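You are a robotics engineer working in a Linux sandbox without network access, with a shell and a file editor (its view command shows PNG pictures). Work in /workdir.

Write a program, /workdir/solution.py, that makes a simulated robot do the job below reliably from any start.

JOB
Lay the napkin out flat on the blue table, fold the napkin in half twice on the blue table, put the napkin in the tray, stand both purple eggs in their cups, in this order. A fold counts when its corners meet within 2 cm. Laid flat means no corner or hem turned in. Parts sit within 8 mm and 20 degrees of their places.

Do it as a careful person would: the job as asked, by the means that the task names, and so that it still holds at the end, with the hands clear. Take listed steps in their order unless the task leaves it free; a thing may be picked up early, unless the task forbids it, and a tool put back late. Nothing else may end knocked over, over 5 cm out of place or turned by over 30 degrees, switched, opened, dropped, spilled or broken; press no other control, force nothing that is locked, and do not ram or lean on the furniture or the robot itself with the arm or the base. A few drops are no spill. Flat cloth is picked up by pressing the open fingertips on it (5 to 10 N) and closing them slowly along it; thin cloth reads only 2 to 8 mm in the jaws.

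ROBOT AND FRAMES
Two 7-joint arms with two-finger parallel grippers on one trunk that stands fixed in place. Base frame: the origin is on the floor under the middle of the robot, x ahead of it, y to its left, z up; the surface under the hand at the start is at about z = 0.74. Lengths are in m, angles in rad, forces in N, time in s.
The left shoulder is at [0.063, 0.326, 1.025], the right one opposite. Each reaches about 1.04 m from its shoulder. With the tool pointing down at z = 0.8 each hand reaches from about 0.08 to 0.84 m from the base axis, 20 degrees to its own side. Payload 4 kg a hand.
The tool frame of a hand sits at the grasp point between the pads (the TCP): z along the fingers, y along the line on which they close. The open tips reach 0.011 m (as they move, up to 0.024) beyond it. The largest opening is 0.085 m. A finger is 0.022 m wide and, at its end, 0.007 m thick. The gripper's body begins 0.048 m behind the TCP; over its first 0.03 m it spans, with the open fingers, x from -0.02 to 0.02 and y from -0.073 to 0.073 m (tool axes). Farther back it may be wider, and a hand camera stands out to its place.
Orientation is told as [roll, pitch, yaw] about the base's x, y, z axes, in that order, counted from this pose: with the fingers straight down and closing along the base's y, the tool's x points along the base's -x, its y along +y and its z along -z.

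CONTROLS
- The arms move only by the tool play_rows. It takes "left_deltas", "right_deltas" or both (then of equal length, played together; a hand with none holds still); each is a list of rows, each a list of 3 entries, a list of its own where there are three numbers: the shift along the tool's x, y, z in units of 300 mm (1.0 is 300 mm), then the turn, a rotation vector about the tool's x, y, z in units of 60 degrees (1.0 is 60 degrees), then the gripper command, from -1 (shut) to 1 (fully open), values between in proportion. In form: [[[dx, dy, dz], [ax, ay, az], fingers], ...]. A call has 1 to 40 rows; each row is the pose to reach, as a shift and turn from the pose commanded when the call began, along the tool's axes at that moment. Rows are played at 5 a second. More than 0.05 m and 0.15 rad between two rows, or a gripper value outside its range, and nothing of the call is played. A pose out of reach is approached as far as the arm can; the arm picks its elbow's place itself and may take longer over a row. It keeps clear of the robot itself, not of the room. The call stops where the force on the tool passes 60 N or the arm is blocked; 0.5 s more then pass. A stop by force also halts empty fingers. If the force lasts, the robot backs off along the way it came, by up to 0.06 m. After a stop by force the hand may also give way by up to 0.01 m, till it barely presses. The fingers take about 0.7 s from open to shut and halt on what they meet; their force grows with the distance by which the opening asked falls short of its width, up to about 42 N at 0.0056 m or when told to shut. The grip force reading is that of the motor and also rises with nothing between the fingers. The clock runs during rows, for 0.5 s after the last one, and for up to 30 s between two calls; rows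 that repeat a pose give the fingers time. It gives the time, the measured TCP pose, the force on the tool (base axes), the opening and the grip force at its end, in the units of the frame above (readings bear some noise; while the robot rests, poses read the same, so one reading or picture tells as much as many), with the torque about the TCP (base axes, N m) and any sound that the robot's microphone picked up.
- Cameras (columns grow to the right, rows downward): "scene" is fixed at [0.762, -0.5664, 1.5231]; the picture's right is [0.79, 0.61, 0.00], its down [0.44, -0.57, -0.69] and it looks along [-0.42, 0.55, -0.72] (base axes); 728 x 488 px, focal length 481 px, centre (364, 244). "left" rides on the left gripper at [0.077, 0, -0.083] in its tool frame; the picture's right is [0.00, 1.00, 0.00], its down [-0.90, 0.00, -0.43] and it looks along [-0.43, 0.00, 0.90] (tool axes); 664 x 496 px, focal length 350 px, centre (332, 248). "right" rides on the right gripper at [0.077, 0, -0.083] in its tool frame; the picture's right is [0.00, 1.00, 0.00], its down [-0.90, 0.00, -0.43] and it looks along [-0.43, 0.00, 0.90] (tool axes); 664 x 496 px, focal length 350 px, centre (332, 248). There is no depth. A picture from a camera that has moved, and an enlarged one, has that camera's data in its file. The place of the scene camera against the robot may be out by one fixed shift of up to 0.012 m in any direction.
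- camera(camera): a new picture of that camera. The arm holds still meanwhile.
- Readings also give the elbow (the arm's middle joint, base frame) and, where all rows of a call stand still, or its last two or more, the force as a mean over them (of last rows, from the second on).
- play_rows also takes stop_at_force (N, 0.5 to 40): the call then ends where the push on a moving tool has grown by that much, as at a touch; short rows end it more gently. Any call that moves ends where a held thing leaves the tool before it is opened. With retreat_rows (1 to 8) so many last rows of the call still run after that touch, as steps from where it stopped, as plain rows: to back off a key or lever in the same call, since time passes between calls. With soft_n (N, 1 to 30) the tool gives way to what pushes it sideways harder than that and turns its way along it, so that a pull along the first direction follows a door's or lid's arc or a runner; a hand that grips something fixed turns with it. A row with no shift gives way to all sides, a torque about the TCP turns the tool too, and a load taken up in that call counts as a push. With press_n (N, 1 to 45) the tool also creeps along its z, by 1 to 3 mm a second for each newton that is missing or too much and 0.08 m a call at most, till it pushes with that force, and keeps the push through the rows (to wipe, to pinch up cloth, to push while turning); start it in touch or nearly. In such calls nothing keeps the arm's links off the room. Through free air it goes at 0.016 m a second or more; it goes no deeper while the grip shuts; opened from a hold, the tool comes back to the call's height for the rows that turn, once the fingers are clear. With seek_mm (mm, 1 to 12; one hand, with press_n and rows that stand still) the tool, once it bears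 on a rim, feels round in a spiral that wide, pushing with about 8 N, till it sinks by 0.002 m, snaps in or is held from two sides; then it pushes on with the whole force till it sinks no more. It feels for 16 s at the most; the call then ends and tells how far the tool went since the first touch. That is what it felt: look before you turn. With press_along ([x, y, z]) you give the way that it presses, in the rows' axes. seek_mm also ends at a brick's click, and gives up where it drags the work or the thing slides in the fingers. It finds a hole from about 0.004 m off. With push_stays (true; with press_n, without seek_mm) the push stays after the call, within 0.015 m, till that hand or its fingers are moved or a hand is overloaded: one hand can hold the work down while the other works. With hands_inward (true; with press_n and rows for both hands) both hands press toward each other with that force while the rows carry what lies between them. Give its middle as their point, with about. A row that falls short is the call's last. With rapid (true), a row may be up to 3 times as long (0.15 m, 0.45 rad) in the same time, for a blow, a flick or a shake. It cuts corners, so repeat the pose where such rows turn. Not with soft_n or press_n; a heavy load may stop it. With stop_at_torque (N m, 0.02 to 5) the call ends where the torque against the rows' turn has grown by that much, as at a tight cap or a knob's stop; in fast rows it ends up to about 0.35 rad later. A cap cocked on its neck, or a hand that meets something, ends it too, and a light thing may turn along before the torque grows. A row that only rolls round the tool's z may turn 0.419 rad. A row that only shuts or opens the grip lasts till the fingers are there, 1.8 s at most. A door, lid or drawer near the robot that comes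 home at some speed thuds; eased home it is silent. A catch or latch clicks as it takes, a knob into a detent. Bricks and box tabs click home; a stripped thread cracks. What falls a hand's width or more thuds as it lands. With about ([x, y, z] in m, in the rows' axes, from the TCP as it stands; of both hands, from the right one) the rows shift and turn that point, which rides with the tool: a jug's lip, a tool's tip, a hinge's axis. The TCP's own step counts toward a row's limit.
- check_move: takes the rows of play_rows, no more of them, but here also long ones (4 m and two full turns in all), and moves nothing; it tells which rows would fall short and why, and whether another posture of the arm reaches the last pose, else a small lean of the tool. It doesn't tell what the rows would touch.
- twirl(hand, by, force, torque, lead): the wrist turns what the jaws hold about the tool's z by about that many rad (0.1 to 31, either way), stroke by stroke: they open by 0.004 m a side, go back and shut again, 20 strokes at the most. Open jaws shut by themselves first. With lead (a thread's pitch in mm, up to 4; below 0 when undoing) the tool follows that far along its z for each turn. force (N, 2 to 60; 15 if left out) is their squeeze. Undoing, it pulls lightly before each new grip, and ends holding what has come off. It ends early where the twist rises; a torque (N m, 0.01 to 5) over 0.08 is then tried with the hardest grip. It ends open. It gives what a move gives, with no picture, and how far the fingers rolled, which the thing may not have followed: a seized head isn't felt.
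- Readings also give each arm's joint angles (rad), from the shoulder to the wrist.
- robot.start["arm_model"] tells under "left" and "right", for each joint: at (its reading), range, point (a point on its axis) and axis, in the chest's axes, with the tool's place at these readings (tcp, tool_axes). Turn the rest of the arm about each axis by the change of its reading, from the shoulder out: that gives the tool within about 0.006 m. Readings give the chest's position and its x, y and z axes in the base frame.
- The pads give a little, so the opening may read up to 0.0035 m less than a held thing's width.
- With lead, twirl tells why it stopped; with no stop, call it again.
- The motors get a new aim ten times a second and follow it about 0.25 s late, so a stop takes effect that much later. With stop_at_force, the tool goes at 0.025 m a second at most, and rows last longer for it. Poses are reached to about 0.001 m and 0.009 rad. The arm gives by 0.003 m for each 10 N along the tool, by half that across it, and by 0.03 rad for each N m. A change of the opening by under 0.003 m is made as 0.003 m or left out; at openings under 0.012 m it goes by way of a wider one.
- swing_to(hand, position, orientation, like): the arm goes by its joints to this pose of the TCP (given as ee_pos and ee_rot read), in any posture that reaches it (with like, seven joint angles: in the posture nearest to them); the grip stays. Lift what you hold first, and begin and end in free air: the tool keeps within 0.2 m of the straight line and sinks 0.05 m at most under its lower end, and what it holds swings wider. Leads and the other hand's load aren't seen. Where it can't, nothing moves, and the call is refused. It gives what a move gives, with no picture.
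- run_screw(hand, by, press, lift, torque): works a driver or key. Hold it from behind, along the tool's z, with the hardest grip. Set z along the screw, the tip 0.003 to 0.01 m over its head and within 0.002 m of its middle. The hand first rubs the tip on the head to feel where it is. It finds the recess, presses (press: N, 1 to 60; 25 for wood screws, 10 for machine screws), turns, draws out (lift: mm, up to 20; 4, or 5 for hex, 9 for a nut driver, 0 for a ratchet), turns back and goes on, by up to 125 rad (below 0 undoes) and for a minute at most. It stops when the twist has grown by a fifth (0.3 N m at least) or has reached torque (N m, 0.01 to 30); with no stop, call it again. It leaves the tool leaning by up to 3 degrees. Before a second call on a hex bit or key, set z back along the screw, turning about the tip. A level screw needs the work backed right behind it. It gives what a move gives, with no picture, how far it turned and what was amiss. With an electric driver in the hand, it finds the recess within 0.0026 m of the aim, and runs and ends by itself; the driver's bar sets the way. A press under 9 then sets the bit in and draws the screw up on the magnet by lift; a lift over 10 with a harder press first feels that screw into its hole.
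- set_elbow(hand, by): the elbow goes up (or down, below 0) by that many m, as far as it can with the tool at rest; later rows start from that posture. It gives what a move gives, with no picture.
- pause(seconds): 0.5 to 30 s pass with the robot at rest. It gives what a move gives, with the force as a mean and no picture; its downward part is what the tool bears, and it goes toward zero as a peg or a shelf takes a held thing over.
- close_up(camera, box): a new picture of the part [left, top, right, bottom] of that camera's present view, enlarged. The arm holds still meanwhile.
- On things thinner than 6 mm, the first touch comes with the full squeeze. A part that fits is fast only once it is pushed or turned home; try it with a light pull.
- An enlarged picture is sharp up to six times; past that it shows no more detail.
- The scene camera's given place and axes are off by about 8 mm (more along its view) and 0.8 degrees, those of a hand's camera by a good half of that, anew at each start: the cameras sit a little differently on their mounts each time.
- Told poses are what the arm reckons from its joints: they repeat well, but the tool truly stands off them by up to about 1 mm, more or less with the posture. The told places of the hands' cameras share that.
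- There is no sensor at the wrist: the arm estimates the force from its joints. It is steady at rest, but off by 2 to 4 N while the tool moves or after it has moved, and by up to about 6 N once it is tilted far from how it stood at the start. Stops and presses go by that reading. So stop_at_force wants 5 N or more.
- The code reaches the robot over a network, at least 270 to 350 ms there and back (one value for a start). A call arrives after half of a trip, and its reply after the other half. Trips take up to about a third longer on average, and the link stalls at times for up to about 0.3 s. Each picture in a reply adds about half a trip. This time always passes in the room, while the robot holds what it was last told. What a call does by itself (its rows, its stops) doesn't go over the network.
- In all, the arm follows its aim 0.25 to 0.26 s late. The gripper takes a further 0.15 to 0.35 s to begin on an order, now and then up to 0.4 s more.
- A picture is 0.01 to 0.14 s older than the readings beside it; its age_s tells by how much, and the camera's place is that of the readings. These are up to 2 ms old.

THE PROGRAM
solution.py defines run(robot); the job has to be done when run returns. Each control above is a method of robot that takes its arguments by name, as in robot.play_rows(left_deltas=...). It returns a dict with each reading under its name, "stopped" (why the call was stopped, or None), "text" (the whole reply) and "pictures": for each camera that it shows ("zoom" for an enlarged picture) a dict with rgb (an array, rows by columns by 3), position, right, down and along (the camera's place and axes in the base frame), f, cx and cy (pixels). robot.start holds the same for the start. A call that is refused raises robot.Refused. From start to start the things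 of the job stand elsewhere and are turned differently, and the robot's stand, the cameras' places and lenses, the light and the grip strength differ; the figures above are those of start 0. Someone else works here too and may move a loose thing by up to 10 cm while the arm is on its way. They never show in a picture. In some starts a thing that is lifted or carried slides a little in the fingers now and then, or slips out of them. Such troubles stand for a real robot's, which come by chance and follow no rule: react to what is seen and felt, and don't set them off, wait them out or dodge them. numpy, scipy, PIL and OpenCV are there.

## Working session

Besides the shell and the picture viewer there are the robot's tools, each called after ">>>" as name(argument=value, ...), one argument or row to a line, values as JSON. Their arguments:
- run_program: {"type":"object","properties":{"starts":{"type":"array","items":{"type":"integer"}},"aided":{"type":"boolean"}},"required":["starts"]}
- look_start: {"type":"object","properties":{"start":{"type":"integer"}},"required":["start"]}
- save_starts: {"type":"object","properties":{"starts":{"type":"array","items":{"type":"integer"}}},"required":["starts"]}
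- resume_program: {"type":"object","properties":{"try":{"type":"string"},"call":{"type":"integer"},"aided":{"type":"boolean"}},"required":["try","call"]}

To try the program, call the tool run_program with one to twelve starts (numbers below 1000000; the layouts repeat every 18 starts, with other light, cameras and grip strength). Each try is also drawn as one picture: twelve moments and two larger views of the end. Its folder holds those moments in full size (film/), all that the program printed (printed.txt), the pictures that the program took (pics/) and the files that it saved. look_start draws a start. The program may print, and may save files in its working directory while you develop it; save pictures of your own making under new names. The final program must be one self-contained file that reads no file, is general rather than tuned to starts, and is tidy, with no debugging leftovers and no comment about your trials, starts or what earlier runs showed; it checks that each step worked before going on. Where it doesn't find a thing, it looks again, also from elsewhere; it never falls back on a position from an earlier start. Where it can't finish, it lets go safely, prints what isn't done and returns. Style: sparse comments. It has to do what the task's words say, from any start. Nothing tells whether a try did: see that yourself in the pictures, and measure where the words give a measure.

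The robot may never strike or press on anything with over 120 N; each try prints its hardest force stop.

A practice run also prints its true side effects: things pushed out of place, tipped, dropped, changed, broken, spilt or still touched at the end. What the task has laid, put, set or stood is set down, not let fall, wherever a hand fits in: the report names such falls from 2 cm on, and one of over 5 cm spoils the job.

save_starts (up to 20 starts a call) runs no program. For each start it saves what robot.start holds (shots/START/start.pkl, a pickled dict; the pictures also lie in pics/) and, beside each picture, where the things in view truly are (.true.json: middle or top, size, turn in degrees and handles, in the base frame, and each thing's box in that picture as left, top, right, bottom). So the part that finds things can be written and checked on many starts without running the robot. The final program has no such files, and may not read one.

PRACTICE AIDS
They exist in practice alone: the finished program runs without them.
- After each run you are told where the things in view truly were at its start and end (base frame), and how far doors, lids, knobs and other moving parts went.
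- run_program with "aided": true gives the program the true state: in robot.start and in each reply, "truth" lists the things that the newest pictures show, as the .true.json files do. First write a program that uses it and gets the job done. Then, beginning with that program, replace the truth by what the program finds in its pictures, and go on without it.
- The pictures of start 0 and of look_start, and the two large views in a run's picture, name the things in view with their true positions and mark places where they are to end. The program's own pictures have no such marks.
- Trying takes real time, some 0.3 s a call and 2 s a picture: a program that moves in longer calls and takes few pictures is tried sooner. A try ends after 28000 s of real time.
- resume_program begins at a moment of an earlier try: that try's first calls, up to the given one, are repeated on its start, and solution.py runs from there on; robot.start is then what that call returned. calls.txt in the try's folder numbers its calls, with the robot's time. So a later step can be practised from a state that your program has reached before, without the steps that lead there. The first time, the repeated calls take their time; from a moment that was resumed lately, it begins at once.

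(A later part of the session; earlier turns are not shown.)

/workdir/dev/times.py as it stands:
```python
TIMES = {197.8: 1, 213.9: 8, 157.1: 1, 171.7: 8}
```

View /workdir/w/m.png

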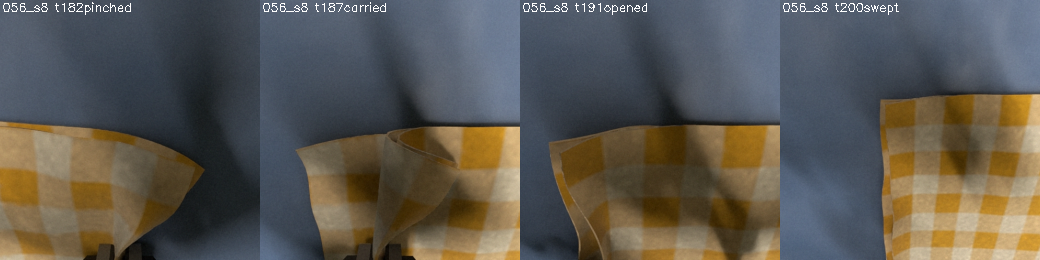

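```bash
cd /workdir/dev; wc -l core.py vis.py egg.py job.py job2.py ids.py times.py dbg.py; cat core.py
```

```text
  266 core.py
  295 vis.py
   64 egg.py
  458 job.py
  177 job2.py
   16 ids.py
    1 times.py
   78 dbg.py
 1355 total
import itertools
import math
from collections import namedtuple

import cv2
import numpy as np
from scipy import ndimage, optimize
from scipy.spatial.transform import Rotation as Rot

PI = math.pi
HANDS = ("left", "right")
TABLE = 0.74
TIP = 0.024
OPEN = 0.085
SHOULDER = {"left": np.array([0.06, 0.33, 1.025]), "right": np.array([0.06, -0.33, 1.025])}
WRIST = 0.335
NEAR, REACH = 0.33, 0.705
UPPER_ARM, FOREARM = 0.42, 0.314
YAWS = {"left": (0.3, 5.4), "right": (0.9, 6.0)}
POSTURE = {"left": [0.0, 0.45, -0.5, 1.45, 0.2, 1.35, -0.4], "right": [-0.1, 0.45, -0.5, 1.45, 0.2, 1.35, -0.4]}
FLIP = np.diag([-1.0, 1.0, -1.0])
UP = np.array([0.0, 0.0, 1.0])
EYE = np.array([0.077, 0.0, -0.083 - TIP])
GAZE = np.array([-0.18, 0.0, 0.984])
ZOOM = [125, 0, 539, 310]
FINGERS = [0.24, 0.27, 0.47, 0.95], [0.5, 0.09, 0.09, 0.4]
SIDE = 0.354
CHECK = SIDE / 24
TRAY = (0.33, 0.25)
TRAY_FLOOR, RIM = 0.745, 0.76
CUP_TOP, CUP_R, CUP_GAP = 0.775, 0.0225, 0.068
EGG_R, EGG_L, EGG_POINT = 0.0212, 0.0276, 0.0022
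SEAT = 0.7905
WAYS = np.array([[math.cos(a), math.sin(a)] for a in np.arange(32) * PI / 16])


DUMP, TAG = [], [""]  #D
def log(*a):  #D
    with open("log.txt", "a") as f:  #D
        print(*[np.round(x, 4).tolist() if isinstance(x, (np.ndarray, float)) else x for x in a], file=f)  #D


def unit(v):
    return np.asarray(v, float) / max(np.linalg.norm(v), 1e-9)


def dist(a, b):
    return float(np.linalg.norm(np.asarray(a) - b))


def v3(xy, z=0.0):
    return np.array([xy[0], xy[1], z], float)


def heading(a):
    return np.array([math.cos(a), math.sin(a)])


def angle(v):
    return math.atan2(v[1], v[0])


def perp(v):
    return np.array([-v[1], v[0]])


def cross(a, b):
    return a[..., 0] * b[..., 1] - a[..., 1] * b[..., 0]


def wrap(a, period=2 * PI):
    return (a + period / 2) % period - period / 2


class Pose(namedtuple("Pose", "tip yaw lean width")):
    """Place of the shut fingertips, unwrapped yaw, lean (toward the wrist, in rad) and opening."""

    @property
    def rot(self):
        return Rot.from_rotvec(v3(perp(self.lean))).as_matrix() @ Rot.from_rotvec(UP * self.yaw).as_matrix() @ FLIP

    @property
    def tcp(self):
        return self.tip - TIP * self.rot[:, 2]

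    @property
    def wrist(self):
        return self.tip - WRIST * self.rot[:, 2]

    def but(self, **kw):
        return self._replace(**kw)

    def moved(self, d):
        return self._replace(tip=self.tip + d)

    def back(self, d):
        return self.moved(-d * self.rot[:, 2])


def pose(tip, yaw, width, lean=(0, 0)):
    return Pose(np.array(tip, float), float(yaw), np.array(lean, float), float(width))


def pose_of(tip, rot, width):
    R = rot @ FLIP
    lean = unit(R[:2, 2]) * math.acos(min(R[2, 2], 1))
    return pose(tip, angle((Rot.from_rotvec(-v3(perp(lean))).as_matrix() @ R)[:, 0]), width, lean)


def fit_yaw(hand, tip, yaw, turn=0.0, period=PI):
    """Of the equal yaws, the one that leaves the wrist most room for the turn to come."""
    mid = angle(np.asarray(tip)[:2] - SHOULDER[hand][:2]) + sum(YAWS[hand]) / 2 - turn / 2
    return mid + wrap(yaw - mid, period)


def in_reach(hand, p, way=None):
    """The pose, leaned toward the shoulder (or along a given way) as far as the reach demands."""
    to = unit((SHOULDER[hand] - p.tip)[:2])
    way = to if way is None else way * np.sign(way @ to)
    for a in np.arange(0, 1.2, 0.01):
        q = p.but(lean=p.lean + a * way)
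        if dist(q.wrist, SHOULDER[hand]) < REACH:
            return q
    return None


def reachable(hand, p):
    return in_reach(hand, p) or p


def grounded(p):
    """The pose shifted so that the low edge of the leaning fingertips meets the aim."""
    tilt = np.linalg.norm(p.lean)
    return p.moved(v3(-0.008 * unit(p.lean) * min(1, tilt / 0.15), 0.011 * math.sin(tilt)))


def aimed(hand, target, far, yaw=None, lean=(0, 0)):
    """A pose that has the target in the clear part of the hand's picture, that far from the camera."""
    to, a = unit((SHOULDER[hand] - target)[:2]), 0
    for _ in range(50):
        p = pose(target, fit_yaw(hand, target, PI, 0, 2 * PI) if yaw is None else yaw, OPEN, lean + a * to)
        p = p.moved(-p.rot @ (EYE + far * GAZE))
        reach = dist(p.wrist, SHOULDER[hand])
        if NEAR < reach < REACH:
            break
        a += 0.02 * np.sign(reach - 0.5)
    return p


def between(a, b, step=0.045, rows=1):
    """Rows from the poses a to the poses b, each a dict by hand."""
    need = max(max((dist(a[h].tip, b[h].tip) + TIP * dist(a[h].lean, b[h].lean)) / step,
                   math.hypot(a[h].yaw - b[h].yaw, dist(a[h].lean, b[h].lean)) / 0.13) for h in b)
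    n = max(rows, math.ceil(need))
    return [{h: Pose(*(u + (v - u) * k / n for u, v in zip(a[h], b[h]))) for h in b} for k in range(1, n + 1)]


class Arms:
    def __init__(self, robot):
        self.robot, self.reply = robot, robot.start
        if "left_ee_pos" not in self.reply:  #D
            self.reply = robot.pause(seconds=0.5)  #D
        self.at, self.mount = {}, {h: np.zeros(6) for h in HANDS}
        for h in HANDS:
            w = self.width(h)
            j7 = self.reply[h + "_joint angles"][6]
            self.at[h] = pose([0, 0, 0], PI - j7 if h == "left" else PI + j7, 0 if w < 0.012 else min(w, OPEN))
            self.at[h] = self.measured(h)

    def width(self, hand):
        return self.reply[hand + "_gripper_width"]

    def force(self, hand):
        return np.array(self.reply.get(hand + "_mean force", self.reply[hand + "_wrist_force"]))

    def measured(self, hand):
        old, rot = self.at[hand], Rot.from_euler("xyz", self.reply[hand + "_ee_rot"]).as_matrix() @ FLIP
        p = pose_of(self.reply[hand + "_ee_pos"] + TIP * rot[:, 2], rot, old.width)
        return p.but(yaw=old.yaw + wrap(p.yaw - old.yaw))

    def deltas(self, rows):
        out = {}
        for h in rows[0]:
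            R, p = self.at[h].rot, self.at[h].tcp
            out[h + "_deltas"] = [[(R.T @ (r[h].tcp - p) / 0.3).tolist(),
                                   (Rot.from_matrix(R.T @ r[h].rot).as_rotvec() / (PI / 3)).tolist(),
                                   float(np.clip(2 * r[h].width / OPEN - 1, -1, 1))] for r in rows]
        return out

    def play(self, rows, **kw):
        """Plays the rows; tells whether the hands arrived."""
        while rows:
            n = next((i for i, r in enumerate(rows[:40]) if any(abs(r[h].yaw - self.at[h].yaw) > 2.2 for h in r)), 40)
            part, rows = rows[:n], rows[n:]
            self.reply = self.robot.play_rows(**self.deltas(part), **kw)
            for ln in self.reply["text"].split("\n"):  #D
                if not ln.startswith(("time", "left_", "right_", "chest", "left joints", "right joints", "stops so far")):  #D
                    log("   !", self.reply["time"], ln[:200])  #D
            short = bool(self.reply["stopped"]) or "out of reach" in self.reply["text"]
            for h, p in part[-1].items():
                self.at[h] = p
                real = self.measured(h)
                if short or "press_n" in kw or dist(real.tip, p.tip) > 0.008:
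                    self.at[h] = real
            if self.reply["stopped"] or any(dist(self.at[h].tip, p.tip) > 0.015 for h, p in part[-1].items()) and short:
                return False
            if rows:
                rows = between(self.at, rows[0]) + rows[1:]
        return True

    def route(self, *legs):
        """Rows through the legs, each a dict of poses by hand, or that with a step and a least number of rows."""
        rows, now = [], self.at
        for leg in legs:
            goal, *pace = leg if isinstance(leg, tuple) else (leg,)
            rows += between(now, goal, *pace)
            now = goal
        return rows

    def go(self, *legs, **kw):
        return self.play(self.route(*legs), **kw)

    def way_to(self, goals, height):
        """Legs up, across and down to the goals."""
        up = {h: reachable(h, self.at[h].but(tip=v3(self.at[h].tip, max(self.at[h].tip[2], height)))) for h in goals}
        over = {h: reachable(h, p.but(tip=v3(p.tip, max(p.tip[2], height)))) for h, p in goals.items()}
        return [leg for leg, end in ((up, self.at), (over, goals)) if any(dist(leg[h].tip, end[h].tip) > 1e-6 for h in goals)] + [goals]

    def travel(self, goals, *then, height=0.85):
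        return self.go(*self.way_to(goals, height), *then)

    def can(self, *legs):
        rows = self.route(*legs)
        text = self.robot.check_move(**self.deltas(rows[::-math.ceil(len(rows) / 40)][::-1]))["text"]
        log("  can", text[:200])  #D
        return "every row is in reach" in text

    def shot(self, hand):
        self.seen = self.robot.close_up(camera=hand, box=ZOOM)
        pic = dict(self.seen["pictures"]["zoom"], open=self.width(hand) > 0.08)
        DUMP.append(dict(hand=hand, time=self.reply["time"], mount=self.mount[hand], truth=self.seen.get("truth"), open=pic["open"], tag=TAG[0]))  #D
        return corrected(pic, self.mount[hand])

    def straighten(self, hand):
        """Brings an arm that has wandered into an odd posture back into the usual one."""
        joints = self.reply[hand + "_joint angles"]
        log("  joints", hand, joints, self.reply[hand + "_elbow"])  #D
        if joints[5] < 0 or not -0.5 < joints[1] < 1.1 or abs(joints[2]) > 1.8 or abs(joints[4]) > 1.5:
            p = self.at[hand]
            self.travel({hand: pose([0.45, p.tip[1], 1.02], fit_yaw(hand, [0.45, p.tip[1]], PI, 0, 2 * PI), OPEN)}, height=0.95)
            self.swing(hand, self.at[hand])

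    def swing(self, hand, p):
        rpy = Rot.from_matrix(p.rot @ FLIP).as_euler("xyz")
        try:
            self.reply = self.robot.swing_to(hand=hand, position=p.tcp.tolist(), orientation=rpy.tolist(), like=POSTURE[hand])
        except self.robot.Refused as e:
            log("refused", hand, str(e))  #D
            return self.go({hand: p})
        self.at[hand] = p.but(width=self.at[hand].width)
        self.at[hand] = self.measured(hand)
        log("swing", hand, self.reply["time"], self.reply[hand + "_joint angles"], self.reply["stopped"])  #D


def nap(reply):  #D
    return next((t for t in reply.get("truth", []) if t["name"] == "napkin"), None)  #D
```

```bash
cd /workdir/dev; cat job.py
```

```text
class GiveUp(Exception):
    pass


Grip = namedtuple("Grip", "pose inward turn")
Hold = namedtuple("Hold", "p inward corner slant")
SIGN = {"left": 1, "right": -1}
OTHER = {"left": "right", "right": "left"}
CLOTH_Z = TABLE + 0.001
HELD = 0.0008
BITE = (-0.006, 0.037)
INSET = 0.03
SLANT = 1.0


def on_table(hand, p):
    """The pose within reach, leaning if it can so that both fingertips stay level."""
    level = in_reach(hand, p, heading(p.yaw))
    return grounded(level if level and np.linalg.norm(level.lean) < 0.8 else reachable(hand, p))


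def awkward(p):
    """How ill the pose suits a pinch: by its lean, by uneven fingertips and by a low camera."""
    return (2 * max(np.linalg.norm(p.lean) - 0.3, 0) + 30 * max(abs(p.rot[2, 1]) - 0.07, 0)
            + 200 * max(0.05 - (p.rot @ EYE)[2], 0))


def grip_at(hand, point, inward, bite=BITE, then=None):
    """A pinch with the fingers that far inward of the point, and room in the wrist to face another way then."""
    tip = v3(point + inward * np.mean(bite), CLOTH_Z)
    turn = 0 if then is None else np.clip(wrap(angle(then) - angle(inward)), -1.7, 1.7)
    p = on_table(hand, pose(tip, fit_yaw(hand, tip, angle(inward) - PI / 2, turn), bite[1] - bite[0]))
    return Grip(p.but(lean=p.lean - 0.04 * inward * (sum(bite) > 0)), inward, turn)


def room(poses):
    """The gap between the two hands, each taken as a few balls."""
    balls = [[(p.back(d).tip, r) for d, r in ((0.03, 0.035), (0.1, 0.055), (0.17, 0.05), (0.25, 0.06), (0.33, 0.07))]
             + [(p.tip + p.rot @ EYE, 0.04)] for p in poses.values()]
    return min(dist(p, q) - r - s for p, r in balls[0] for q, s in balls[1]) if len(balls) == 2 else 1


def outward(hand, hold, way):
    """Which way the held edge faces once the napkin is laid."""
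    return heading(hold.slant) * (way, SIGN[hand])


def spread_grips(holds, way):
    return {h: grip_at(h, k.p, k.inward, then=-outward(h, k, way)) for h, k in holds.items()}


def hem_stretches(cloth):
    """Stretches of the outline, anticlockwise, that may be one hem: worth, length, and the holds at either end."""
    line, n = cloth.line, len(cloth.line)
    hull = cv2.convexHull(line.astype(np.float32))
    dents = np.array([cv2.pointPolygonTest(hull, p, True) for p in line.tolist()])

    def smooth(i, run):
        return -40 * dents.take(i + np.arange(run), mode="wrap").max()

    def plain(i):
        return [Hold(*cloth.edge(line[i % n]), None, 0)]

    def by(k, lead, side):
        across = unit(lead + side)
        return [Hold(*cloth.edge(k.p + INSET * lead), k.p, 0), Hold(*cloth.edge(k.p + INSET * side), k.p, PI / 2),
                Hold(k.p + INSET * across, across, k.p, PI / 4)]

    corners = [k for k in cloth.points() if k.match > 0.6]
    for k in corners:
        i = cloth.index(k.p)
        yield 1.5 + smooth(i, 270), 0.23, by(k, k.a, k.b), plain(i + 270)
        yield 1.5 + smooth(i - 270, 270), 0.23, plain(i - 270), by(k, k.b, k.a)
        for m in corners:
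            run = (cloth.index(m.p) - i) % n
            if abs(k.kind - m.kind) == 1 or 320 < run < 1100 * dist(k.p, m.p) < 400:
                yield 3 if 250 < run < 420 else 1.5, SIDE - 2 * INSET, by(k, k.a, k.b), by(m, m.b, m.a)
    if cloth.area > 0.8 * SIDE ** 2:
        frame = cloth.frame()
        for p, q in zip(frame, np.roll(frame, -1, 0)):
            ends = [[Hold(*cloth.edge(r), None, 0)] for r in (p + INSET * unit(q - p), q - INSET * unit(q - p))]
            yield 2.9 - 20 * (cloth.gap(p) + cloth.gap(q)), min(dist(ends[0][0].p, ends[1][0].p), SIDE - 2 * INSET), *ends
    for i in range(0, n, 40):
        yield smooth(i, 240), 0.22, plain(i), plain(i + 240)


def best_holds(cloth, spent, clear):
    """Where the hands should take the napkin, how far apart to draw them, and whether to lay it along x or against it."""
    options = []
    for worth, span, firsts, seconds in hem_stretches(cloth):
        for first, second, way in itertools.product(firsts, seconds, (1, -1)):
            holds = dict(zip(HANDS, (second, first)[::way]))
            chord, (dx, dy) = dist(first.p, second.p), holds["left"].p - holds["right"].p
            if dy < (0.03 if dx < 0 else 0.1) or not all(cloth.true[cloth.index(k.p)] and clear(k.p) for k in holds.values()):
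                continue
            poses = {h: g.pose for h, g in spread_grips(holds, way).items()}
            score = worth + 4 * chord - abs(dx) - 0.5 * (bool(first.slant) + bool(second.slant)) - sum(map(awkward, poses.values()))
            score -= 0.8 * sum(dist(holds["left"].p, p) + dist(holds["right"].p, q) < 0.1 for p, q in spent)
            if room(poses) > 0.01:
                options.append((score, holds, max(span - 0.005, min(chord, 0.26)) - 0.018 * (bool(first.slant) + bool(second.slant)), way))
    return max(options, key=lambda option: option[0])[1:] if options else None


class Job:
    def __init__(self, robot):
        self.arms = Arms(robot)

    # Looking

    def survey(self):
        """Finds the tray and the cups, and from the cups how the hand cameras really sit."""
        A = self.arms
        first = A.robot.start["pictures"]["right"]
        A.swing("right", pose([0.45, -0.28, 1.02], PI, OPEN))
        A.swing("left", pose([0.45, 0.26, 1.02], PI, OPEN))
        for aim in ((0.48, -0.18), (0.58, -0.18), (0.38, -0.18), (0.48, -0.35), (0.48, 0.0)):
            A.travel({"right": aimed("right", v3(aim, RIM), 0.68, lean=(-0.3, 0))})
            wide = A.shot("right")
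            tray = find_tray(wide)
            cups = tray and find_cups(wide, tray[0], 0.15)
            if cups is not None:
                break
        else:
            raise GiveUp("the tray with the cups was not found")
        for _ in range(3):
            views = []
            for hand in ("right", "left"):
                if hand == "left":
                    A.travel({"right": pose([0.4, cups[0, 1] - 0.4, 1.0], PI - 0.5, OPEN)})
                straight = angle(cups[0] - SHOULDER[hand][:2]) + PI
                for far, turn, aside in ((0.45, 0, 0.13), (0.45, 0, -0.13), (0.4, 1.2, 0), (0.2, 1.2, 0), (0.2, -1.2, 0), (0.4, -1.2, 0)):
                    yaw = straight + turn
                    A.travel({hand: aimed(hand, v3(cups.mean(0) + aside * perp(heading(yaw)), CUP_TOP), far, yaw)})
                    pic = A.shot(hand)
                    seen = find_cups(pic, cups.mean(0), 0.04)
                    log("cups", hand, far, seen)  #D
                    if seen is not None:
                        views.append((hand, pic, seen))
            A.travel({"left": pose([0.45, cups[0, 1] + 0.4, 1.05], PI, OPEN)})
            if all(sum(v[0] == h for v in views) >= 4 for h in HANDS):
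                mount, cups, misfit = calibrate(views)
                log("calib", A.reply["time"], mount["left"], mount["right"], cups, float(misfit))  #D
                if misfit < 5:
                    break
        else:
            raise GiveUp("the hand cameras could not be checked on the cups")
        A.mount, self.cups = mount, cups
        self.tray, self.tray_way = find_tray(corrected(wide, mount["right"])) or tray
        log("tray", self.tray, self.tray_way)  #D
        self.edge = self.tray[0] - 0.195
        self.site = np.array([max(self.edge + 0.04, 0.31) + SIDE / 2, self.tray[1] + 0.38])

    def over_tray(self, xy, margin):
        off = xy - self.tray
        return (abs(off @ self.tray_way) < TRAY[0] / 2 + margin) & (abs(off @ perp(self.tray_way)) < TRAY[1] / 2 + margin)

    def cloth_in(self, pic, lo, hi, near=None):
        plan = Plan(pic, lo, hi, CLOTH_Z)
        x, y = plan.grid.transpose(2, 0, 1)
        return find_cloth(plan, ~self.over_tray(plan.grid, 0.016) & (x > self.edge + 0.005) & (y < self.tray[1] + 0.735), near)

    def rest(self, hand):
        y = self.site[1] + (0.35 if hand == "left" else -0.42)
        return pose([0.42, y, 1.0], fit_yaw(hand, [0.42, y], PI, 0, 2 * PI), OPEN)

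    def overview(self, aim=None, hand="left", busy=False):
        """The whole napkin from above; with busy, the other hand stays where it is."""
        A = self.arms
        aim, cloth = self.site if aim is None else aim, None
        for elsewhere in ((0.15, 0), (0, 0.2), (0, -0.2), (-0.1, 0)):
            goals = {hand: aimed(hand, v3(aim, TABLE), 0.66, lean=(-0.3, 0))}
            A.travel(goals if busy else {**goals, OTHER[hand]: self.rest(OTHER[hand])})
            cloth = self.cloth_in(A.shot(hand), aim - 0.35, aim + 0.35)
            report("overview", A, cloth)  #D
            if cloth and (cloth.whole or busy or dist(cloth.middle, aim) < 0.03):
                break
            aim = cloth.middle if cloth else self.site + elsewhere
        if not cloth:
            raise GiveUp("the napkin was not found")
        return cloth

    def close_looks(self, grips, points):
        """The napkin round each point, seen from just over the grip there."""
        A = self.arms
        views = {h: aimed(h, v3(p, TABLE), 0.21, grips[h].pose.yaw, grips[h].pose.lean) for h, p in points.items()}
        if room(views) < 0.01:
            views = {h: g.pose.back(0.12).but(width=OPEN) for h, g in grips.items()}
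        A.travel(views)
        return {h: self.cloth_in(A.shot(h), p - 0.09, p + 0.09, p) for h, p in points.items()}

    def confirmed(self, holds, grips):
        """The holds as they look from close by, or None if the napkin is no longer there."""
        fresh = {}
        for h, cloth in self.close_looks(grips, {h: k.p + 0.01 * k.inward for h, k in holds.items()}).items():
            k = holds[h]
            if not cloth or cloth.gap(k.p if k.corner is None else k.corner) > 0.025:
                return None
            same = [c.p - k.corner for c in cloth.points() if k.corner is not None and dist(c.p, k.corner) < 0.02 and c.match > 0.6]
            p = k.p + sum(same[:1])
            fresh[h] = k._replace(p=p if k.slant else cloth.edge(p)[0])
        return fresh

    # Handling cloth

    def pinch(self, grips, tries, least=None, step=0.006):
        """Presses the open fingertips down and shuts them; tells whether all hold cloth.

        Each try says how much deeper the inner finger goes, and how far the outer one does the closing alone."""
        A = self.arms
        todo = grips
        for k, (deeper, sweep) in enumerate(tries):
            poses = {h: g.pose.moved(v3(g.inward) * deeper / 2).but(width=g.pose.width + deeper) for h, g in todo.items()}
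            if k:
                self.stroke({h: -tries[k - 1][1] * g.inward for h, g in todo.items()}, max(p.width for p in poses.values()))
            if not A.travel({h: p.back(0.04) for h, p in poses.items()}, ({h: p.back(0.005) for h, p in poses.items()}, 0.03), height=0.78):
                return False
            now = dict(A.at)
            wide = max(p.width for p in poses.values())
            parts = [1] * 4 + list(np.linspace(1, 0.015 / wide, round(wide / step) - 1)) + [0] * 3
            A.play([{h: now[h].but(width=now[h].width * f).moved(v3(g.inward) * sweep * now[h].width / 2 * (1 - f)) for h, g in todo.items()}
                    for f in parts], press_n=7)
            log("  pinch", A.reply["time"], [(h, np.round(A.at[h].lean, 2).tolist(), round(A.at[h].yaw, 2), A.width(h)) for h in todo])  #D
            todo = {h: g for h, g in grips.items() if not (least[h] if least else HELD) < A.width(h) < 0.02}
            if not todo:
                return True
        return False

    def holding(self, hands=HANDS):
        return all(HELD < self.arms.width(h) < 0.02 for h in hands)

    def carry(self, *legs, **kw):
        """Goes through the legs, also after one hand has lost the cloth; tells whether all hands still hold it."""
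        A = self.arms
        hands = list(legs[0][0])
        rows = A.route(*legs)
        for _ in range(4):
            if A.play(rows, **kw) or "left the tool" not in (A.reply["stopped"] or ""):
                break
            log("  lost", [A.width(h) for h in hands])  #D
            if all(A.width(h) < HELD for h in hands):
                break
            i = min(range(len(rows)), key=lambda i: dist(rows[i][hands[0]].tip, A.at[hands[0]].tip))
            rows = between(A.at, rows[i]) + rows[i + 1:]
        return not A.reply["stopped"] and self.holding(hands)

    def let_go(self, hands=HANDS, width=0.05):
        A = self.arms
        if any(A.at[h].tip[2] > 0.78 and self.holding([h]) for h in hands):
            A.go(({h: reachable(h, A.at[h].but(tip=v3(A.at[h].tip, 0.765))) for h in hands}, 0.025))
        now = {h: A.at[h].but(width=max(width, A.at[h].width)) for h in hands}
        A.play([now] * 3 + between(now, {h: p.back(0.06) for h, p in now.items()}, 0.025))

    def stroke(self, ways, width=OPEN):
        """Presses the shut fingers down and opens them: one stays, the other strokes the cloth the given way."""
        now = dict(self.arms.at)
        self.arms.play([{h: now[h].but(width=width * f).moved(v3(way) * width / 2 * f) for h, way in ways.items()}
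                        for f in [0] * 4 + list(np.linspace(0.15, 1, 9)) + [1]], press_n=6)

    def sweep(self, starts, way):
        """Sets the fingers down shut at the starts and sweeps from there, with the moving finger a little raised."""
        A = self.arms
        starts = {h: p.but(lean=p.lean - 0.03 * way) for h, p in starts.items()}
        A.go(({h: A.at[h].but(tip=v3(A.at[h].tip, TABLE + 0.045)) for h in starts}, 0.02),
             ({h: p.moved(0.04 * UP) for h, p in starts.items()}, 0.02, 5), (starts, 0.015))
        self.stroke({h: way for h in starts})
        self.let_go()

    # Laying flat

    def spread(self, holds, grips, span, way, turn_over):
        """Hangs the napkin from both hands and lays it down, trailing, along x or against it."""
        A = self.arms
        forward = -way if turn_over else way
        end = self.site[0] + forward * (SIDE / 2 - BITE[1])

        def at(back, z):
            row = {h: pose([end - forward * back, self.site[1] + SIGN[h] * span / 2, z], g.pose.yaw + g.turn, 0) for h, g in grips.items()}
            return {h: on_table(h, p) if z < 0.8 else reachable(h, p) for h, p in row.items()}

        while room(at(0.25, 1.13)) < 0.01:
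            span += 0.01
        top = at(0.39, 1.085)
        lift = [({h: reachable(h, A.at[h].moved(0.06 * UP)) for h in HANDS}, 0.02), (at(0.25, 1.13), 0.04), (top, 0.02), (top, 1, 5)]
        lay = [(at(0.37, 1.07), 0.025), (at(0.27, 1.035), 0.025), (at(0.025, 0.765), 0.025), (at(0, TABLE + 0.004), 0.012)]
        held = self.carry(*lift, *lay)
        if held and turn_over:
            A.play([{h: A.at[h].but(width=OPEN) for h in HANDS}] * 3)
            self.sweep(at(0.03, TABLE + 0.004), np.array([forward, 0]))
        elif held:
            self.stroke({h: outward(h, k, way) for h, k in holds.items()}, 0.06)
        log("  laid", A.reply["time"], way, span, held, turn_over)  #D

    def at_corners(self, cloth):
        """For the near and for the far pair of corners, the ways inward and a function for poses on them."""
        frame = cloth.frame()
        first = min(range(4), key=lambda i: frame[i] @ (1, -1))
        for pair in ((first, first + 1), (first - 1, first - 2)):
            corners = {h: frame[i % 4] for h, i in zip(HANDS, pair)}
            inward = {h: unit(cloth.middle - p) for h, p in corners.items()}
            yield inward, lambda within, z: {h: on_table(h, pose(v3(p + inward[h] * within, TABLE + z), fit_yaw(h, p, angle(inward[h]) + PI / 2), 0))
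                                             for h, p in corners.items()}

    def stroke_corners(self, cloth):
        for inward, at in self.at_corners(cloth):
            self.arms.travel(at(0.092, 0.04), (at(0.092, 0.004), 0.015), height=0.79)
            self.stroke({h: -way for h, way in inward.items()})
            self.arms.go({h: self.arms.at[h].back(0.045) for h in HANDS})

    def press_corners(self, cloth):
        A = self.arms
        for _, at in self.at_corners(cloth):
            A.travel(at(0.065, 0.03), (at(0.045, 0.007), 0.012), (at(0.014, 0.004), 0.008), height=0.79)
            A.play([dict(A.at)] * 5, press_n=6)
            A.go({h: A.at[h].back(0.05) for h in HANDS})

    def flatten(self):
        """Gives the four corners of the napkin once it lies flat."""
        A = self.arms
        aim, spent, turn_over = self.site + (0.06, 0), [], False
        for _ in range(12):
            cloth = self.overview(aim)
            aim, stroked = None, cloth.flat(0.88, 0.3, 0.042, 0.045) and not cloth.flat(0.965, 0.338, 0.008, 0.008)
            if stroked:
                self.stroke_corners(cloth)
                TAG[0] = "stroked"  #D
                cloth = self.overview()
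            if cloth.flat(0.93, 0.325, 0.016, 0.018):
                self.press_corners(cloth)
                TAG[0] = "pressed"  #D
                cloth = self.overview()
                if cloth.flat(0.965, 0.338, 0.0105, 0.012):
                    return cloth.frame()
            if A.reply["time"] > VAR.get("limit", 1e9):  #D
                raise GiveUp("time")  #D
            choice = best_holds(cloth, spent, lambda p: not self.over_tray(p, 0.03))
            if not choice:
                raise GiveUp("no hold")
            holds, span, way = choice
            # What the strokes have not opened is tucked under.
            turn_over = stroked and not turn_over and not any(k.slant for k in holds.values()) and max(map(cloth.gap, cloth.frame())) > 0.0105
            TAG[0] = f"w{way}" + "T" * int(turn_over)  #D
            log("CYCLE", TAG[0], span, *[x for k in holds.values() for x in (k.p, "-CDS"[(k.corner is not None) + round(k.slant / (PI / 4))])])  #D
            spent.append([k.p for k in holds.values()])
            holds = self.confirmed(holds, spread_grips(holds, way))
            if holds:
                grips = spread_grips(holds, way)
                if self.pinch(grips, [(0, 1), (0.02, 0), (0.035, 0)]):
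                    self.spread(holds, grips, span, way, turn_over)
                    spent = [[A.at[h].tip[:2] for h in HANDS]]
                self.let_go()
        raise GiveUp("the napkin would not lie flat")

    # Folding

    def fold_once(self, square):
        """Lifts the napkin by its middle line, so that it hangs doubled, and lays it down aslant with the hems trailing."""
        A = self.arms
        left = max(range(4), key=lambda i: square[i][1] + square[i - 1][1])
        grips = {}
        for h, i in (("left", left), ("right", left - 2)):
            hem, along = (square[i] + square[i - 1]) / 2, unit(square[i] - square[i - 1])
            grips[h] = grip_at(h, hem + 0.018 * perp(along) + (0.0015, 0), along, (-0.025, 0.025), heading(angle(along) + SLANT))
        if not self.pinch(grips, [(0, 0), (0.006, 0)]):
            return self.let_go()
        held, trail = dict(A.at), heading(SLANT)
        start, turn = np.mean([p.tip[:2] for p in held.values()], 0), PI / 2 + SLANT - angle(held["left"].tip - held["right"].tip)
        goal = self.site + (0.02, -0.02) - trail * 0.064
        over = goal + trail * 0.25

        def at(middle, z, part=1.0):
            spin = Rot.from_rotvec(UP * turn * part)
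            return {h: reachable(h, pose(spin.apply(p.tip - v3(start, TABLE)) * (0.993, 0.993, 1) + v3(middle, TABLE + z), p.yaw + turn * part, 0))
                    for h, p in held.items()}

        swing = [(at(start + (over - start) * t, 0.191, t), 0.025) for t in (0, 0.25, 0.5, 0.75, 1)]
        if self.carry(*swing, (at(over, 0.176), 1, 2), (at(over, 0.176), 1, 6)):
            # A brisk start makes the hems land trailing rather than tucked under.
            A.play([at(goal + trail * d, z) for d, z in ((0.15, 0.148), (0.07, 0.091), (0.035, 0.045), (0.02, 0.025), (0, 0.01))], rapid=True)
            if not A.reply["stopped"]:
                now = {h: A.at[h].but(width=0.03) for h in HANDS}
                A.play([now] * 4 + between(now, {h: p.moved(v3(-trail * 0.04)) for h, p in now.items()}, 0.015))
        self.let_go()

    def fold_twice(self, frame):
        """Turns the far end of the doubled napkin over onto its near end."""
        A = self.arms
        ends, goals = {"left": frame[2], "right": frame[1]}, {"left": frame[3], "right": frame[0]}
        along = unit(goals["left"] - ends["left"])
        across = -perp(along)
        inset, lean = {"left": 0.028, "right": -0.016}, {"left": 0.08, "right": -0.36}
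        REF[:] = goals["left"], along, across  #D
        corners("start", A)  #D

        def at(h, p, z, width=0.0, tilt=0.0):
            tip = v3(p - across * inset[h], TABLE + z)
            q = grounded(reachable(h, pose(tip, fit_yaw(h, p, angle(across) + PI, 0, 2 * PI), width, across * lean[h])))
            return q.but(lean=q.lean - along * tilt)

        def over(t, z):
            return {h: at(h, ends[h] + along * 0.038 + (goals[h] - ends[h] + 0.008 * across - 0.072 * along) * t, z) for h in HANDS}

        def sweep(*starts):
            for start in starts:
                self.sweep({h: at(h, goals[h] - along * start, 0.004) for h in HANDS}, along)
                corners("swept", A, True)  #D

        grips = {h: Grip(at(h, ends[h] + along * 0.0165, 0.001, 0.043, 0.05), along, 0) for h in HANDS}
        both_layers = {"left": 0.0022, "right": HELD}
        if not self.pinch(grips, [(0, 1), (0.004, 1)], both_layers):
            self.stroke({h: -along for h in HANDS}, 0.06)
            return self.let_go()
        corners("pinched", A, True)  #D
        arc = [(over(t, z), 0.025) for t, z in ((0.08, 0.04), (0.25, 0.09), (0.5, 0.11), (0.75, 0.085), (0.9, 0.045))]
        if self.carry(*arc, (over(1, 0.01), 0.015)):
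            corners("carried", A, True)  #D
            A.play([{h: A.at[h].but(width=OPEN) for h in HANDS}] * 3)
            corners("opened", A, True)  #D
            sweep(0.125, 0.06)
        else:
            self.let_go()

    def folded(self):
        """Looks how often the napkin is folded with its corners meeting; gives that, or None, and its frame from the first crease on."""
        TAG[0] = "folded"  #D
        cloth = self.overview()
        gaps("FOLD", self.arms)  #D
        return cloth.folds(-heading(SLANT)), cloth

    def jumble(self, cloth):
        """Hangs a badly folded napkin from its centre and sets it straight down, so that its layers part."""
        A = self.arms
        f = cloth.facing(-heading(SLANT))
        centre, inward = cloth.edge(f[1] + unit(f[0] - f[1]) * max(dist(f[0], f[1]) - SIDE / 2, 0.025))
        grip = grip_at("right", centre, inward)
        if self.pinch({"right": grip}, [(0, 1), (0.02, 0)]):
            top, low = ({"right": reachable("right", pose(v3(self.site, z), grip.pose.yaw, 0))} for z in (1.02, 0.77))
            self.carry((top, 0.03), (top, 1, 5), (low, 0.025))
        self.let_go(["right"])

    def fold_napkin(self):
        """Gives the napkin once it lies folded twice; begins anew where a fold does not come out right."""
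        for attempt in range(4):
            self.fold_once(self.flatten())
            folds, cloth = self.folded()
            for _ in range(3):
                if folds == 1:
                    self.fold_twice(cloth.facing(-heading(SLANT)))
                    folds, cloth = self.folded()
            if VAR.pop("redo", 0):  #D
                folds = None  #D
            if folds == 2:
                return cloth
            log("REDO", self.arms.reply["time"])  #D
            if VAR.get("jumble", 1):  #D
                self.jumble(cloth)
        raise GiveUp("the napkin's corners would not meet")
```

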